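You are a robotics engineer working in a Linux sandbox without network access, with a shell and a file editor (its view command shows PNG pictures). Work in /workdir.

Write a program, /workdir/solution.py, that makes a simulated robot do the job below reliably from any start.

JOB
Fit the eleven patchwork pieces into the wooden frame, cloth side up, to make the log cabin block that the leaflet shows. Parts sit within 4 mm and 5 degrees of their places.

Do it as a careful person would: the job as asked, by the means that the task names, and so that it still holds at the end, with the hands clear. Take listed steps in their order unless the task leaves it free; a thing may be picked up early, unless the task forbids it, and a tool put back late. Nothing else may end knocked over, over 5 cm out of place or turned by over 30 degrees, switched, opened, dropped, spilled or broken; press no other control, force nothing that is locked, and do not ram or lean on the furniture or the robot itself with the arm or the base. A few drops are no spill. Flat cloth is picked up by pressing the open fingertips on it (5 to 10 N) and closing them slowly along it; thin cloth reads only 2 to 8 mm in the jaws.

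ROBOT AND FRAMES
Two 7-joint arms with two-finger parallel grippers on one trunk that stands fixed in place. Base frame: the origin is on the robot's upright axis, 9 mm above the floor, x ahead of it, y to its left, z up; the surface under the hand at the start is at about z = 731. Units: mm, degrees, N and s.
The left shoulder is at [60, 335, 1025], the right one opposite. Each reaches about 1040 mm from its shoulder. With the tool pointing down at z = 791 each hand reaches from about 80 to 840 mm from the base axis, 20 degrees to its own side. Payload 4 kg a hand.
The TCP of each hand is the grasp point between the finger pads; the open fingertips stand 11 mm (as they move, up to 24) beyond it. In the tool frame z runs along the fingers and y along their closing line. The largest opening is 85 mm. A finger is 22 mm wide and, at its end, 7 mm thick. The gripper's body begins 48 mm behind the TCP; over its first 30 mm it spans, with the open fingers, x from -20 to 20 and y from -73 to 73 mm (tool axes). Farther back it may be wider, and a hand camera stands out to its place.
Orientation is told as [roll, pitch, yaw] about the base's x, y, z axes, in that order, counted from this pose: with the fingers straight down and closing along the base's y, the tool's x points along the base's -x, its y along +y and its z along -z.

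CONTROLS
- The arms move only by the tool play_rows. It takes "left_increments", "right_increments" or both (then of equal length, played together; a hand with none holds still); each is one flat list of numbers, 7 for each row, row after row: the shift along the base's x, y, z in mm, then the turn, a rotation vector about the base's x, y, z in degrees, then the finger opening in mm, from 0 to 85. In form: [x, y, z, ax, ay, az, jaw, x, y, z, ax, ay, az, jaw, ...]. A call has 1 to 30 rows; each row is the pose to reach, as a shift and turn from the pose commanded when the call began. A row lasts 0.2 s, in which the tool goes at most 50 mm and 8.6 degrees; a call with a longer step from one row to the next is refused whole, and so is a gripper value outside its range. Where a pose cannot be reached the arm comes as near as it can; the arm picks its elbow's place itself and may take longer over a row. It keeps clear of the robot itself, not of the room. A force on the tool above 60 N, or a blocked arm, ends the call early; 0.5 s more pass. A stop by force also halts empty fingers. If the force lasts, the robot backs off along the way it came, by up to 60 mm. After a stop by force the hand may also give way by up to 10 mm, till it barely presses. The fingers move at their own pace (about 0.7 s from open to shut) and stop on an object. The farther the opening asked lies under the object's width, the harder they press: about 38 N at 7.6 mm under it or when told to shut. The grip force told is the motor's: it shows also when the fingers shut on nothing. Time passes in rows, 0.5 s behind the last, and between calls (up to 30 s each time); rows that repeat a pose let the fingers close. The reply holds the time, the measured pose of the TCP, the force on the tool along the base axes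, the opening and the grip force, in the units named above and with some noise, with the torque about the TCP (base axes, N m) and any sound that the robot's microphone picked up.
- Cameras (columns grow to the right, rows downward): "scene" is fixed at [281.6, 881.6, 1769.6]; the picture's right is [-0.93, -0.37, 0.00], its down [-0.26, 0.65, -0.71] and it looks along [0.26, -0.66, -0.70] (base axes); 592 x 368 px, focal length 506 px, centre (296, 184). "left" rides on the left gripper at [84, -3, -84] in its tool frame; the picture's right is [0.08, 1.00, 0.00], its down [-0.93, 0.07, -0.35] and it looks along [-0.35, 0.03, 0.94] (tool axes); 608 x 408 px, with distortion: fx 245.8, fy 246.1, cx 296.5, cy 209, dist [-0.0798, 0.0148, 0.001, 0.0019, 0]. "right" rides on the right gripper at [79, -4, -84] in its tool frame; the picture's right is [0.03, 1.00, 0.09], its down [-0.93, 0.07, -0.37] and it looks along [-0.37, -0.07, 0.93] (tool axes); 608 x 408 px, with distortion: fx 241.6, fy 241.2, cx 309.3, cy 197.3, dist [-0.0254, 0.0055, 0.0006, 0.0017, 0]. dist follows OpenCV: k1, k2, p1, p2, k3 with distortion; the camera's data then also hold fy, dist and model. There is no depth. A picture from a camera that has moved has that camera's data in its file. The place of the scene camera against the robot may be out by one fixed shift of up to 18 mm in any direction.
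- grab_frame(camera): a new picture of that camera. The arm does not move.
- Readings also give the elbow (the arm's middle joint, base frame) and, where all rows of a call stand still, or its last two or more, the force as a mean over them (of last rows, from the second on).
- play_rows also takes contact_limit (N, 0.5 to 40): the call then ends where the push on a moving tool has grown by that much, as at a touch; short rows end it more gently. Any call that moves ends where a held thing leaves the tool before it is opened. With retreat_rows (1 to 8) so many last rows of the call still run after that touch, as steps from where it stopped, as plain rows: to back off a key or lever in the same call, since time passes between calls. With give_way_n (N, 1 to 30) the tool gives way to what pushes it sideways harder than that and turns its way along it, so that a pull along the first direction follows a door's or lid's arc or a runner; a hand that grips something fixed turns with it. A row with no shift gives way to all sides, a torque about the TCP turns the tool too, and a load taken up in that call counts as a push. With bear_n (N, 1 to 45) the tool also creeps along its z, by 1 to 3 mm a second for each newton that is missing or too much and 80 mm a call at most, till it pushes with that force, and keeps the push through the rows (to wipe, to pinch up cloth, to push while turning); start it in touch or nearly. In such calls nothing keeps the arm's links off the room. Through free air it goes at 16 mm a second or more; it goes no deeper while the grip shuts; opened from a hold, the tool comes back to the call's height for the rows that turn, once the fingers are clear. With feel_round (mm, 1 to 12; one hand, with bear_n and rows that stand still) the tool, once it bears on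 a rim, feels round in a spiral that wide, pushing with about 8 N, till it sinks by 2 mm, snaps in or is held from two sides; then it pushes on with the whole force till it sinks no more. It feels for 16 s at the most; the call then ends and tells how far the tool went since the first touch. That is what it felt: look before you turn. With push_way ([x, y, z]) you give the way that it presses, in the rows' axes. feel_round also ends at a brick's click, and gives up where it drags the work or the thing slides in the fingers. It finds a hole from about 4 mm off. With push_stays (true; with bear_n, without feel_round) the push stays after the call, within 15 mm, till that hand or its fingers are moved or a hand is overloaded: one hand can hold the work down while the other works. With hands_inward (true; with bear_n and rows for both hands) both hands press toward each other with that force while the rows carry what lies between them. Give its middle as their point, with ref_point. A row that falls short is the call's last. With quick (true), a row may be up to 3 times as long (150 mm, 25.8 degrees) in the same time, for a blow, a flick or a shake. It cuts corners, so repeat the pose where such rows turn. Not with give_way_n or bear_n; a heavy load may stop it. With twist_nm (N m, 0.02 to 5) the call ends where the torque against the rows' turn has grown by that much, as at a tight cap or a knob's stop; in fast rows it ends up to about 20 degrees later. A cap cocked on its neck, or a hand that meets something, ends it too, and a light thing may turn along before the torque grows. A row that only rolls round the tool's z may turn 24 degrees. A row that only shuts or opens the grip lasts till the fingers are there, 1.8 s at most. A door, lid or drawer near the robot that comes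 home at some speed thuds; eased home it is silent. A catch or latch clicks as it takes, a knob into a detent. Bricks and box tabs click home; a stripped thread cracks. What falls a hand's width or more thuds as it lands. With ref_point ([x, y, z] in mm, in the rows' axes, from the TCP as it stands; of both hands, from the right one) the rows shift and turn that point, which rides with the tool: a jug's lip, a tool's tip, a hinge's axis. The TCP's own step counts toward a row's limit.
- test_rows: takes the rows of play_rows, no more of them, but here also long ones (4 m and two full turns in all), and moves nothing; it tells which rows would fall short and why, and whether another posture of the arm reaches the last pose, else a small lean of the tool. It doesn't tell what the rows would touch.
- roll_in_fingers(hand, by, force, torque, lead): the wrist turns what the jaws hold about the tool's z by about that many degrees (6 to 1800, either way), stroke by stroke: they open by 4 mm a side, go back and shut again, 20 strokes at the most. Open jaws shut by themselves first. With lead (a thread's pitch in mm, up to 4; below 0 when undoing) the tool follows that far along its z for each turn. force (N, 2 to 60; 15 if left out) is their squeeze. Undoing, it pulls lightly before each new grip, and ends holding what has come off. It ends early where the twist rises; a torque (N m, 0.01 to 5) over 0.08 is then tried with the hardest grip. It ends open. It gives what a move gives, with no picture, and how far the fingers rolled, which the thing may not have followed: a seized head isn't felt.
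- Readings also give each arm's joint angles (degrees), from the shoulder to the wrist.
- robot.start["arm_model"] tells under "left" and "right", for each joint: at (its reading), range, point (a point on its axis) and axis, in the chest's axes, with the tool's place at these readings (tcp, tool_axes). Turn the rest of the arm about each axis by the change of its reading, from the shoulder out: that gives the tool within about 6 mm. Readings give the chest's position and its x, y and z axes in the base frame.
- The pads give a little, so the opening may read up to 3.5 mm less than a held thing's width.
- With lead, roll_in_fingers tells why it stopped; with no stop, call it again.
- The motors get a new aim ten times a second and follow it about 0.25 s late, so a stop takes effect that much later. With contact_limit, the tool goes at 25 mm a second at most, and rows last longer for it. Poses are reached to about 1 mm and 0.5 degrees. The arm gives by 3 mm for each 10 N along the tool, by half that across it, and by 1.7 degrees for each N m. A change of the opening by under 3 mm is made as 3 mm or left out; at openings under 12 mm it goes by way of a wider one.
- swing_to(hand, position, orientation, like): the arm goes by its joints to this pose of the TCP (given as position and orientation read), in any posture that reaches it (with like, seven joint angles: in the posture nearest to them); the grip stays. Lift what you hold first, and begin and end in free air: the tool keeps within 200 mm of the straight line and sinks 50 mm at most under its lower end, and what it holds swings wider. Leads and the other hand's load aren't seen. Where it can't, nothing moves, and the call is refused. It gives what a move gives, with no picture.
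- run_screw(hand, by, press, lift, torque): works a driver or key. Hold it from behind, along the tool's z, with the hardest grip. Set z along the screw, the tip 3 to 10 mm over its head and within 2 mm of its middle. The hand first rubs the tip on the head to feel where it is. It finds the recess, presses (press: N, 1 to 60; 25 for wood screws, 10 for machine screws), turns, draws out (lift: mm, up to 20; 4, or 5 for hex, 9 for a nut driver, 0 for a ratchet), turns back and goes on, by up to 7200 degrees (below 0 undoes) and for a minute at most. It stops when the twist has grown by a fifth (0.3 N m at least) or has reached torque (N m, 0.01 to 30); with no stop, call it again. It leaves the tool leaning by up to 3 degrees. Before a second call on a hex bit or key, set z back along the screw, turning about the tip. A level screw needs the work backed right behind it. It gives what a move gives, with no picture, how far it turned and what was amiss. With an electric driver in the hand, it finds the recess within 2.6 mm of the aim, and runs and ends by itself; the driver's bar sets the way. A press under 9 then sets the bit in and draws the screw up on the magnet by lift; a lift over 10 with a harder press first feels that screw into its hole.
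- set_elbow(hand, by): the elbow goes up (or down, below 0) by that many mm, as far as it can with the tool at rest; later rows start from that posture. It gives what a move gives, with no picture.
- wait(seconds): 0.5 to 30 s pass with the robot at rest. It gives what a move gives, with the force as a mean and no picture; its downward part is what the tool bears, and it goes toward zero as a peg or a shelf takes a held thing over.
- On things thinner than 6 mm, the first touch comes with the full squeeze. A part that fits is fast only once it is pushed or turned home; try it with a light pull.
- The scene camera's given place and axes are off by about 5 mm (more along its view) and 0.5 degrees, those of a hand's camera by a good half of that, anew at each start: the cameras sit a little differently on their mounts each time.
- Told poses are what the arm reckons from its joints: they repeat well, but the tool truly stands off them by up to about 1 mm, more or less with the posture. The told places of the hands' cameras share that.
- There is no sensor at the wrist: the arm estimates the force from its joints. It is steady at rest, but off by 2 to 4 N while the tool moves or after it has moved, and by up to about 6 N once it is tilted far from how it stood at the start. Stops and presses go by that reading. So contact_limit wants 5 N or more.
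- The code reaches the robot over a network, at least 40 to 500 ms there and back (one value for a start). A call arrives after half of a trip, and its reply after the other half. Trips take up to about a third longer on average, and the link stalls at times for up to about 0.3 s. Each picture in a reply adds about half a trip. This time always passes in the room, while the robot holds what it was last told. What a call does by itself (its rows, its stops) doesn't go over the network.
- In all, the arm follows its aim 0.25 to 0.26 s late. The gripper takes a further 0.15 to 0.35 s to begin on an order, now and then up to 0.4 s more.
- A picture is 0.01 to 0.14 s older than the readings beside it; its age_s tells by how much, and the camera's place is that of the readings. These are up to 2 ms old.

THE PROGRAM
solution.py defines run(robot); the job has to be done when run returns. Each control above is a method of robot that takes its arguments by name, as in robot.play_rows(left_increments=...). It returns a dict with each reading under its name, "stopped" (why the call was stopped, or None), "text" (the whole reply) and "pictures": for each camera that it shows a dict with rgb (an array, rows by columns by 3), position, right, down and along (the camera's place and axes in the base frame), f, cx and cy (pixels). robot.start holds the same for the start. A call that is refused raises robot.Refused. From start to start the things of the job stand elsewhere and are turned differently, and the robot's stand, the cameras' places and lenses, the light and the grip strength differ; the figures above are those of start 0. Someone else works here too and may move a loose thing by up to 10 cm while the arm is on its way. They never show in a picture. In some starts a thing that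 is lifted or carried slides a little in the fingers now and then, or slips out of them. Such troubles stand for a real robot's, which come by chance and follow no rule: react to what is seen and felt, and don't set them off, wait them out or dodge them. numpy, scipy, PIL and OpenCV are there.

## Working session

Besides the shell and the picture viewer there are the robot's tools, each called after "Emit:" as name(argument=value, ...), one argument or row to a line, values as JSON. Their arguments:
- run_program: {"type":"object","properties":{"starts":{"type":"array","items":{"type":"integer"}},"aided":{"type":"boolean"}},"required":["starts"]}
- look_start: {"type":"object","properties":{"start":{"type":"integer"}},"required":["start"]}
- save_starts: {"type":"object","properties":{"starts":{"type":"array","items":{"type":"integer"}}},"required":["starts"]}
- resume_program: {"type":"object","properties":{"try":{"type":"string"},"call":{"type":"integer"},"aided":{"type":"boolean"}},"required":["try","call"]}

Start 0 reads:
time: 0.0
left_position: [528.9, 125.8, 1029.9]
left_orientation: [0.0, 0.0, 0.0]
left_wrist_force: [0.0, 0.0, 0.0]
left_torque: [0.0, 0.0, 0.0]
left_opening: 85.1
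left_grip_force: 0.1
left_joint angles: [3.5, 33.1, -36.6, 70.5, 19.2, 82.3, 142.0]
left_elbow: [286.9, 322.9, 1379.1]
right_position: [419.6, -188.6, 1078.2]
right_orientation: [0.1, -0.1, -0.1]
right_wrist_force: [0.0, 0.0, 0.0]
right_torque: [0.0, 0.0, 0.0]
right_opening: 85.1
right_grip_force: 0.0
right_joint angles: [-20.5, 17.9, -56.7, 87.7, 15.0, 82.4, 143.1]
right_elbow: [173.0, -381.0, 1426.9]
chest position: [0.1, -0.1, 1024.6]
chest axes: [[1.0, -0.0004, 0.0], [0.0004, 1.0, 0.0], [0.0, 0.0, 1.0]]
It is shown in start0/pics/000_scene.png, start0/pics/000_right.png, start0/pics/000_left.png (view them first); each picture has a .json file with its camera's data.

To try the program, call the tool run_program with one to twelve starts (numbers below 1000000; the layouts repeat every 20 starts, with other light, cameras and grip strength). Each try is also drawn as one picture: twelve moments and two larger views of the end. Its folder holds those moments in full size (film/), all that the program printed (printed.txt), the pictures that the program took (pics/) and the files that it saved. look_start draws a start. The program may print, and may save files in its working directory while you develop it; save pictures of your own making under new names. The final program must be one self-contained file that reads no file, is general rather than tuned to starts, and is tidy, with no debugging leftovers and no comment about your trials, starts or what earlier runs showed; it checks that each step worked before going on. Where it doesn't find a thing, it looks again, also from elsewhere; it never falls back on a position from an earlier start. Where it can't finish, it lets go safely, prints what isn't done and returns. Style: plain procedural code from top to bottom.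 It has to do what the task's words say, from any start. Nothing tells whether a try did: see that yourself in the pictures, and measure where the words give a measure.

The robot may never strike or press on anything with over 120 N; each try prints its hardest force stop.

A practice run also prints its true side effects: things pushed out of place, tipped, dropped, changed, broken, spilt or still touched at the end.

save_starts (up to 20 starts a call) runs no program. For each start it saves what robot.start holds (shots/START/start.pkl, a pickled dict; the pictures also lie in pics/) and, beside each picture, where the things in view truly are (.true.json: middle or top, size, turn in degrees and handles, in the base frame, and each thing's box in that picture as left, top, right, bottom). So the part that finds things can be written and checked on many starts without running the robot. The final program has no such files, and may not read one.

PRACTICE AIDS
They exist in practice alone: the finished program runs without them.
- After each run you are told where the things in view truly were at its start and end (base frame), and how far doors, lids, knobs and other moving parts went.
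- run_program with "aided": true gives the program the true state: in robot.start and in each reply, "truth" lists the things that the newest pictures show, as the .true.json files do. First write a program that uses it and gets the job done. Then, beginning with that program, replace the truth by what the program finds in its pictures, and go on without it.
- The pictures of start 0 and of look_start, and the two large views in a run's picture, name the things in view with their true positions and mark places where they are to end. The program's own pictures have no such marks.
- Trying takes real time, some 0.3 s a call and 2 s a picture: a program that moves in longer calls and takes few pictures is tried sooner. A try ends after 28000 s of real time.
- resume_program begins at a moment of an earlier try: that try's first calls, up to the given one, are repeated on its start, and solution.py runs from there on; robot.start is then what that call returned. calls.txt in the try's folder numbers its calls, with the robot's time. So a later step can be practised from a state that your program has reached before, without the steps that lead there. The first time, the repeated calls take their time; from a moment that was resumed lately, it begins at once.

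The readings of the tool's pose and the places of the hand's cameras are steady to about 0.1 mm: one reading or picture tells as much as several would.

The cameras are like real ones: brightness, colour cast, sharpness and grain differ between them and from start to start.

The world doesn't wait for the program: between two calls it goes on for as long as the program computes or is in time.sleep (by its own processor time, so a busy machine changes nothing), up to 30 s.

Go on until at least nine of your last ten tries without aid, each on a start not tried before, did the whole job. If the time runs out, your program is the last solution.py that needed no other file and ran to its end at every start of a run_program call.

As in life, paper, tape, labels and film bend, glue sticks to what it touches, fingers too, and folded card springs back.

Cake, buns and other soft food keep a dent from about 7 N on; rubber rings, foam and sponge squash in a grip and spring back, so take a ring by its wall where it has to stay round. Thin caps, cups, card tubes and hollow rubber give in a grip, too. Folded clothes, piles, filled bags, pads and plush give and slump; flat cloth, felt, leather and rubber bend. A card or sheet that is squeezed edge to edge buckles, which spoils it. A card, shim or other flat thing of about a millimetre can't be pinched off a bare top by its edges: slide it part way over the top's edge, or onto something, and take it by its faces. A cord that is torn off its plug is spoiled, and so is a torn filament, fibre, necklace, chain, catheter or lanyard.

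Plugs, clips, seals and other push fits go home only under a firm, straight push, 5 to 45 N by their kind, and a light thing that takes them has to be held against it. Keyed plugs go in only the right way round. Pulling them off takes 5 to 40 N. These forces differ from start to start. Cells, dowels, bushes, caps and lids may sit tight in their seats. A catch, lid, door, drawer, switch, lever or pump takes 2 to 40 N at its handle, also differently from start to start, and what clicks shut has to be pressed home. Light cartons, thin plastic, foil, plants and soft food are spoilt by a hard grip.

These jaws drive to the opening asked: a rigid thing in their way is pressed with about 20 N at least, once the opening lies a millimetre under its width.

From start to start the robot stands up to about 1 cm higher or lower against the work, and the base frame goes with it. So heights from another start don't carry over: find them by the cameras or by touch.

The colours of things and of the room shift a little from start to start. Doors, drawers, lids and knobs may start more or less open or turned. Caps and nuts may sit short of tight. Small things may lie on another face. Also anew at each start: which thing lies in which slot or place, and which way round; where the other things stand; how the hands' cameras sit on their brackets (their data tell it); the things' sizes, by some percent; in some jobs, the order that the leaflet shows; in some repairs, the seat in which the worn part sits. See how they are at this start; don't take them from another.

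```bash
cd /workdir && ls -laR . | head -50 && cat start0/pics/*.json; nproc; free -g; python3 -V
```

```text
.:
total 16
drwxr-xr-x  4 agent agent 4096 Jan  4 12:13 .
drwxr-xr-x 22 root  root  4096 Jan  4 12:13 ..
drwxr-xr-x  2 agent agent 4096 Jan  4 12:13 pics
drwxr-xr-x  3 agent agent 4096 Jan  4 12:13 start0

./pics:
total 8
drwxr-xr-x 2 agent agent 4096 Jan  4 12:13 .
drwxr-xr-x 4 agent agent 4096 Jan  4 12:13 ..

./start0:
total 12
drwxr-xr-x 3 agent agent 4096 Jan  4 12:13 .
drwxr-xr-x 4 agent agent 4096 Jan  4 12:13 ..
drwxr-xr-x 2 agent agent 4096 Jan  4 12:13 pics

./start0/pics:
total 1076
drwxr-xr-x 2 agent agent   4096 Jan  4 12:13 .
drwxr-xr-x 3 agent agent   4096 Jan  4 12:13 ..
-rw-r--r-- 1 agent agent    272 Jan  1  1970 000_left.json
-rw-r--r-- 1 agent agent 372334 Jan  1  1970 000_left.png
-rw-r--r-- 1 agent agent    272 Jan  1  1970 000_right.json
-rw-r--r-- 1 agent agent 393985 Jan  1  1970 000_right.png
-rw-r--r-- 1 agent agent    196 Jan  1  1970 000_scene.json
-rw-r--r-- 1 agent agent 311139 Jan  1  1970 000_scene.png
{"position": [445.6, 123.3, 1114.5], "right": [-0.0796, 0.9968, 0.0029], "down": [0.934, 0.0735, 0.3497], "along": [0.3484, 0.0305, -0.9369], "f": 245.8, "cx": 296.5, "cy": 209.0, "fy": 246.1, "dist": [-0.0798, 0.0148, 0.001, 0.0019, 0], "model": "radial", "age_s": 0.023}{"position": [341.1, -193.2, 1162.0], "right": [-0.0312, 0.9957, -0.0879], "down": [0.927, 0.0617, 0.37], "along": [0.3738, -0.07, -0.9249], "f": 241.6, "cx": 309.3, "cy": 197.3, "fy": 241.2, "dist": [-0.0254, 0.0055, 0.0006, 0.0017, 0], "model": "radial", "age_s": 0.025}{"position": [281.6, 881.6, 1769.6], "right": [-0.9296, -0.3685, 0.0], "down": [-0.2589, 0.653, -0.7118], "along": [0.2623, -0.6617, -0.7024], "f": 505.5, "cx": 296.0, "cy": 184.0, "age_s": 0.091}2
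               total        used        free      shared  buff/cache   available
Mem:               3           0           3           0           0           3
Swap:              0           0           0
Python 3.13.15
```

View /workdir/start0/pics/000_scene.png

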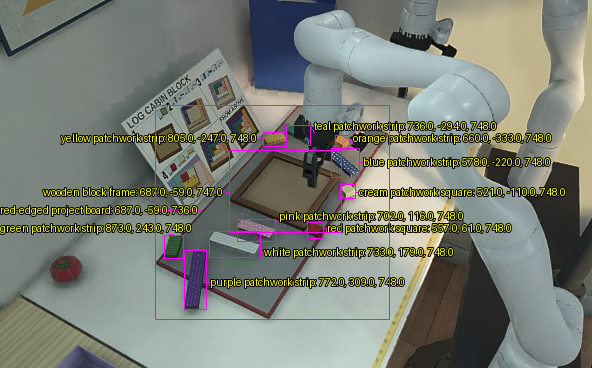

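View /workdir/start0/pics/000_right.png

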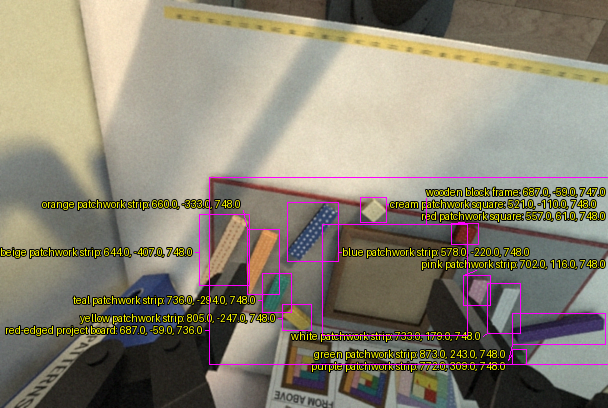

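View /workdir/start0/pics/000_left.png

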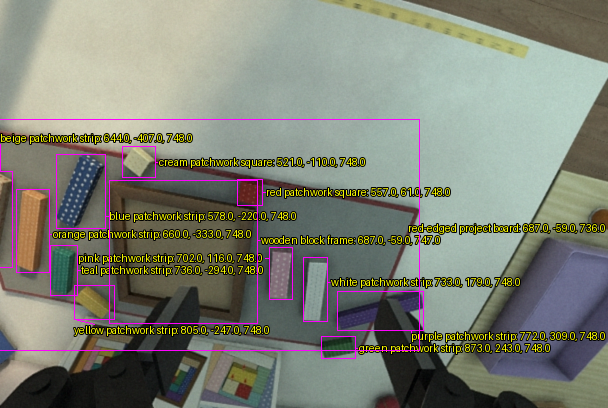

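Emit:
save_starts(
  starts=[0,1,2,3,4,5,6,7,8,9,10,11,12,13,14,15,16,17,18,19],
)

```text
shots/0: start.pkl, pics/000_scene.true.json, pics/000_right.true.json, pics/000_left.true.json
shots/1: start.pkl, pics/000_scene.true.json, pics/000_right.true.json, pics/000_left.true.json
shots/2: start.pkl, pics/000_scene.true.json, pics/000_right.true.json, pics/000_left.true.json
shots/3: start.pkl, pics/000_scene.true.json, pics/000_right.true.json, pics/000_left.true.json
shots/4: start.pkl, pics/000_scene.true.json, pics/000_right.true.json, pics/000_left.true.json
shots/5: start.pkl, pics/000_scene.true.json, pics/000_right.true.json, pics/000_left.true.json
shots/6: start.pkl, pics/000_scene.true.json, pics/000_right.true.json, pics/000_left.true.json
shots/7: start.pkl, pics/000_scene.true.json, pics/000_right.true.json, pics/000_left.true.json
shots/8: start.pkl, pics/000_scene.true.json, pics/000_right.true.json, pics/000_left.true.json
shots/9: start.pkl, pics/000_scene.true.json, pics/000_right.true.json, pics/000_left.true.json
shots/10: start.pkl, pics/000_scene.true.json, pics/000_right.true.json, pics/000_left.true.json
shots/11: start.pkl, pics/000_scene.true.json, pics/000_right.true.json, pics/000_left.true.json
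shots/12: start.pkl, pics/000_scene.true.json, pics/000_right.true.json, pics/000_left.true.json
shots/13: start.pkl, pics/000_scene.true.json, pics/000_right.true.json, pics/000_left.true.json
shots/14: start.pkl, pics/000_scene.true.json, pics/000_right.true.json, pics/000_left.true.json
shots/15: start.pkl, pics/000_scene.true.json, pics/000_right.true.json, pics/000_left.true.json
shots/16: start.pkl, pics/000_scene.true.json, pics/000_right.true.json, pics/000_left.true.json
shots/17: start.pkl, pics/000_scene.true.json, pics/000_right.true.json, pics/000_left.true.json
shots/18: start.pkl, pics/000_scene.true.json, pics/000_right.true.json, pics/000_left.true.json
shots/19: start.pkl, pics/000_scene.true.json, pics/000_right.true.json, pics/000_left.true.json
```

```bash
cd /workdir && ls -R shots/0; cat shots/0/pics/000_left.true.json; python3 -c "
import pickle
d=pickle.load(open('shots/0/start.pkl','rb'))
for k,v in d.items():
    if k=='pictures':
        for c,p in v.items(): print(c,{a:(b if a!='rgb' else b.shape) for a,b in p.items()})
    else: print(k,repr(v))
"; python3 -c "import cv2,scipy,numpy;print(cv2.__version__,scipy.__version__,numpy.__version__)"; pip list 2>/dev/null
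```

```text
shots/0:
pics
start.pkl

shots/0/pics:
000_left.json
000_left.png
000_left.true.json
000_right.json
000_right.png
000_right.true.json
000_scene.json
000_scene.png
000_scene.true.json
{"time_s": 0.0, "things": [{"name": "red patchwork square", "centre": [557.0, 61.0, 748.0], "size": [32.0, 32.0, 16.0], "yaw": 172.0, "tilt": 0, "foot_top_z": [740.0, 756.0], "box": [237, 179, 262, 205]}, {"name": "cream patchwork square", "centre": [521.0, -110.0, 748.0], "size": [32.0, 32.0, 16.0], "yaw": -38.0, "tilt": 0, "foot_top_z": [740.0, 756.0], "box": [122, 146, 155, 177]}, {"name": "yellow patchwork strip", "centre": [805.0, -247.0, 748.0], "size": [64.0, 32.0, 16.0], "yaw": -133.0, "tilt": 0, "foot_top_z": [740.0, 756.0], "box": [74, 285, 114, 319]}, {"name": "green patchwork strip", "centre": [873.0, 243.0, 748.0], "size": [64.0, 32.0, 16.0], "yaw": -72.0, "tilt": 0, "foot_top_z": [740.0, 756.0], "box": [321, 336, 355, 358]}, {"name": "teal patchwork strip", "centre": [736.0, -294.0, 748.0], "size": [96.0, 32.0, 16.0], "yaw": 160.0, "tilt": 0, "foot_top_z": [740.0, 756.0], "box": [50, 245, 77, 295]}, {"name": "pink patchwork strip", "centre": [702.0, 116.0, 748.0], "size": [96.0, 32.0, 16.0], "yaw": 179.0, "tilt": 0, "foot_top_z": [740.0, 756.0], "box": [269, 247, 292, 299]}, {"name": "white patchwork strip", "centre": [733.0, 179.0, 748.0], "size": [128.0, 32.0, 16.0], "yaw": -179.0, "tilt": 0, "foot_top_z": [740.0, 756.0], "box": [303, 257, 327, 321]}, {"name": "blue patchwork strip", "centre": [578.0, -220.0, 748.0], "size": [128.0, 32.0, 16.0], "yaw": 147.0, "tilt": 0, "foot_top_z": [740.0, 756.0], "box": [56, 154, 105, 228]}, {"name": "purple patchwork strip", "centre": [772.0, 309.0, 748.0], "size": [160.0, 32.0, 16.0], "yaw": 112.0, "tilt": 0, "foot_top_z": [740.0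, 756.0], "box": [337, 291, 423, 330]}, {"name": "orange patchwork strip", "centre": [660.0, -333.0, 748.0], "size": [160.0, 32.0, 16.0], "yaw": -23.0, "tilt": 0, "foot_top_z": [740.0, 756.0], "box": [16, 189, 49, 272]}, {"name": "beige patchwork strip", "centre": [644.0, -407.0, 748.0], "size": [192.0, 32.0, 16.0], "yaw": 151.0, "tilt": 0, "foot_top_z": [740.0, 756.0], "box": [-18, 171, 12, 267]}, {"name": "wooden block frame", "centre": [687.0, -59.0, 747.0], "size": [234.0, 234.0, 14.0], "yaw": -97.0, "tilt": 0, "foot_top_z": [740.0, 754.0], "box": [109, 180, 257, 323]}, {"name": "red-edged project board", "centre": [687.0, -59.0, 736.0], "size": [756.0, 326.0, 9.0], "yaw": -97.0, "tilt": 0, "foot_top_z": [731.0, 740.0], "box": [-17, 119, 419, 350]}]}stopped None
text 'time: 0.0\nleft_position: [528.9, 125.8, 1029.9]\nleft_orientation: [0.0, 0.0, 0.0]\nleft_wrist_force: [0.0, 0.0, 0.0]\nleft_torque: [0.0, 0.0, 0.0]\nleft_opening: 85.1\nleft_grip_force: 0.1\nleft_joint angles: [3.5, 33.1, -36.6, 70.5, 19.2, 82.3, 142.0]\nleft_elbow: [286.9, 322.9, 1379.1]\nright_position: [419.6, -188.6, 1078.2]\nright_orientation: [0.1, -0.1, -0.1]\nright_wrist_force: [0.0, 0.0, 0.0]\nright_torque: [0.0, 0.0, 0.0]\nright_opening: 85.1\nright_grip_force: 0.0\nright_joint angles: [-20.5, 17.9, -56.7, 87.7, 15.0, 82.4, 143.1]\nright_elbow: [173.0, -381.0, 1426.9]\nchest position: [0.1, -0.1, 1024.6]\nchest axes: [[1.0, -0.0004, 0.0], [0.0004, 1.0, 0.0], [0.0, 0.0, 1.0]]'
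time 0.0
left_position [528.9, 125.8, 1029.9]
left_orientation [0.0, 0.0, 0.0]
left_wrist_force [0.0, 0.0, 0.0]
left_torque [0.0, 0.0, 0.0]
left_opening 85.1
left_grip_force 0.1
left_joint angles [3.5, 33.1, -36.6, 70.5, 19.2, 82.3, 142.0]
left_elbow [286.9, 322.9, 1379.1]
right_position [419.6, -188.6, 1078.2]
right_orientation [0.1, -0.1, -0.1]
right_wrist_force [0.0, 0.0, 0.0]
right_torque [0.0, 0.0, 0.0]
right_opening 85.1
right_grip_force 0.0
right_joint angles [-20.5, 17.9, -56.7, 87.7, 15.0, 82.4, 143.1]
right_elbow [173.0, -381.0, 1426.9]
chest position [0.1, -0.1, 1024.6]
chest axes [[1.0, -0.0004, 0.0], [0.0004, 1.0, 0.0], [0.0, 0.0, 1.0]]
scene {'position': array([ 281.6,  881.6, 1769.6]), 'right': array([-0.9296, -0.3685,  0.    ]), 'down': array([-0.2589,  0.653 , -0.7118]), 'along': array([ 0.2623, -0.6617, -0.7024]), 'f': 505.5, 'cx': 296.0, 'cy': 184.0, 'age_s': 0.091, 'rgb': (368, 592, 3)}
right {'position': array([ 341.1, -193.2, 1162. ]), 'right': array([-0.0312,  0.9957, -0.0879]), 'down': array([0.927 , 0.0617, 0.37  ]), 'along': array([ 0.3738, -0.07  , -0.9249]), 'f': 241.6, 'cx': 309.3, 'cy': 197.3, 'fy': 241.2, 'dist': array([-0.0254,  0.0055,  0.0006,  0.0017,  0.    ]), 'model': 'radial', 'age_s': 0.025, 'rgb': (408, 608, 3)}
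left {'position': array([ 445.6,  123.3, 1114.5]), 'right': array([-0.0796,  0.9968,  0.0029]), 'down': array([0.934 , 0.0735, 0.3497]), 'along': array([ 0.3484,  0.0305, -0.9369]), 'f': 245.8, 'cx': 296.5, 'cy': 209.0, 'fy': 246.1, 'dist': array([-0.0798,  0.0148,  0.001 ,  0.0019,  0.    ]), 'model': 'radial', 'age_s': 0.023, 'rgb': (408, 608, 3)}
arm_model {'left': {'at': [3.46, 33.14, -36.6, 70.46, 19.21, 82.32, 142.03], 'range': [[-175.0, 175.0], [-126.0, 126.0], [-175.0, 175.0], [2.0, 145.0], [-175.0, 175.0], [-117.0, 117.0], [-175.0, 175.0]], 'point': [[60.0, 330.0, -128.4], [60.3, 335.4, 0.0], [175.5, 334.8, 176.2], [286.8, 322.9, 354.4], [446.1, 190.9, 328.6], [528.7, 126.1, 314.5], [528.6, 126.0, 147.0]], 'axis': [[0.0, 0.0, -1.0], [0.0603, 0.9982, 0.0], [0.5457, -0.033, 0.8374], [0.5467, 0.7713, -0.3259], [0.781, -0.6101, -0.1336], [0.6156, 0.788, 0.0001], [0.0001, 0.0001, -1.0]], 'slides': [False, False, False, False, False, False, False], 'tcp': [528.7, 126.0, 5.0], 'tool_axes': [[-1.0, 0.0004, -0.0001], [0.0004, 1.0, 0.0001], [0.0001, 0.0001, -1.0]]}, 'right': {'at': [-20.47, 17.9, -56.65, 87.67, 15.03, 82.41, 143.07], 'range': [[-175.0, 175.0], [-126.0, 126.0], [-175.0, 175.0], [2.0, 145.0], [-175.0, 175.0], [-117.0, 117.0], [-175.0, 175.0]], 'point': [[60.0, -330.0, -128.4], [58.1, -335.0, 0.0], [116.5, -363.6, 200.2], [173.6, -381.2, 402.0], [335.4, -252.2, 376.5], [419.3, -189.0, 362.7], [419.5, -188.7, 195.3]], 'axis': [[0.0, 0.0, 1.0], [0.3497, 0.9368, 0.0], [-0.288, 0.1075, -0.9516], [-0.5524, 0.793, 0.2568], [-0.7933, -0.5948, 0.1302], [-0.5999, 0.8001, -0.0003], [-0.0017, -0.0009, 1.0]], 'slides': [False, False, False, False, False, False, False], 'tcp': [419.7, -188.6, 53.2], 'tool_axes': [[-1.0, 0.0012, -0.0017], [0.0012, 1.0, 0.0009], [0.0017, 0.0009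, -1.0]]}}
4.12.0 1.16.1 2.3.5
```

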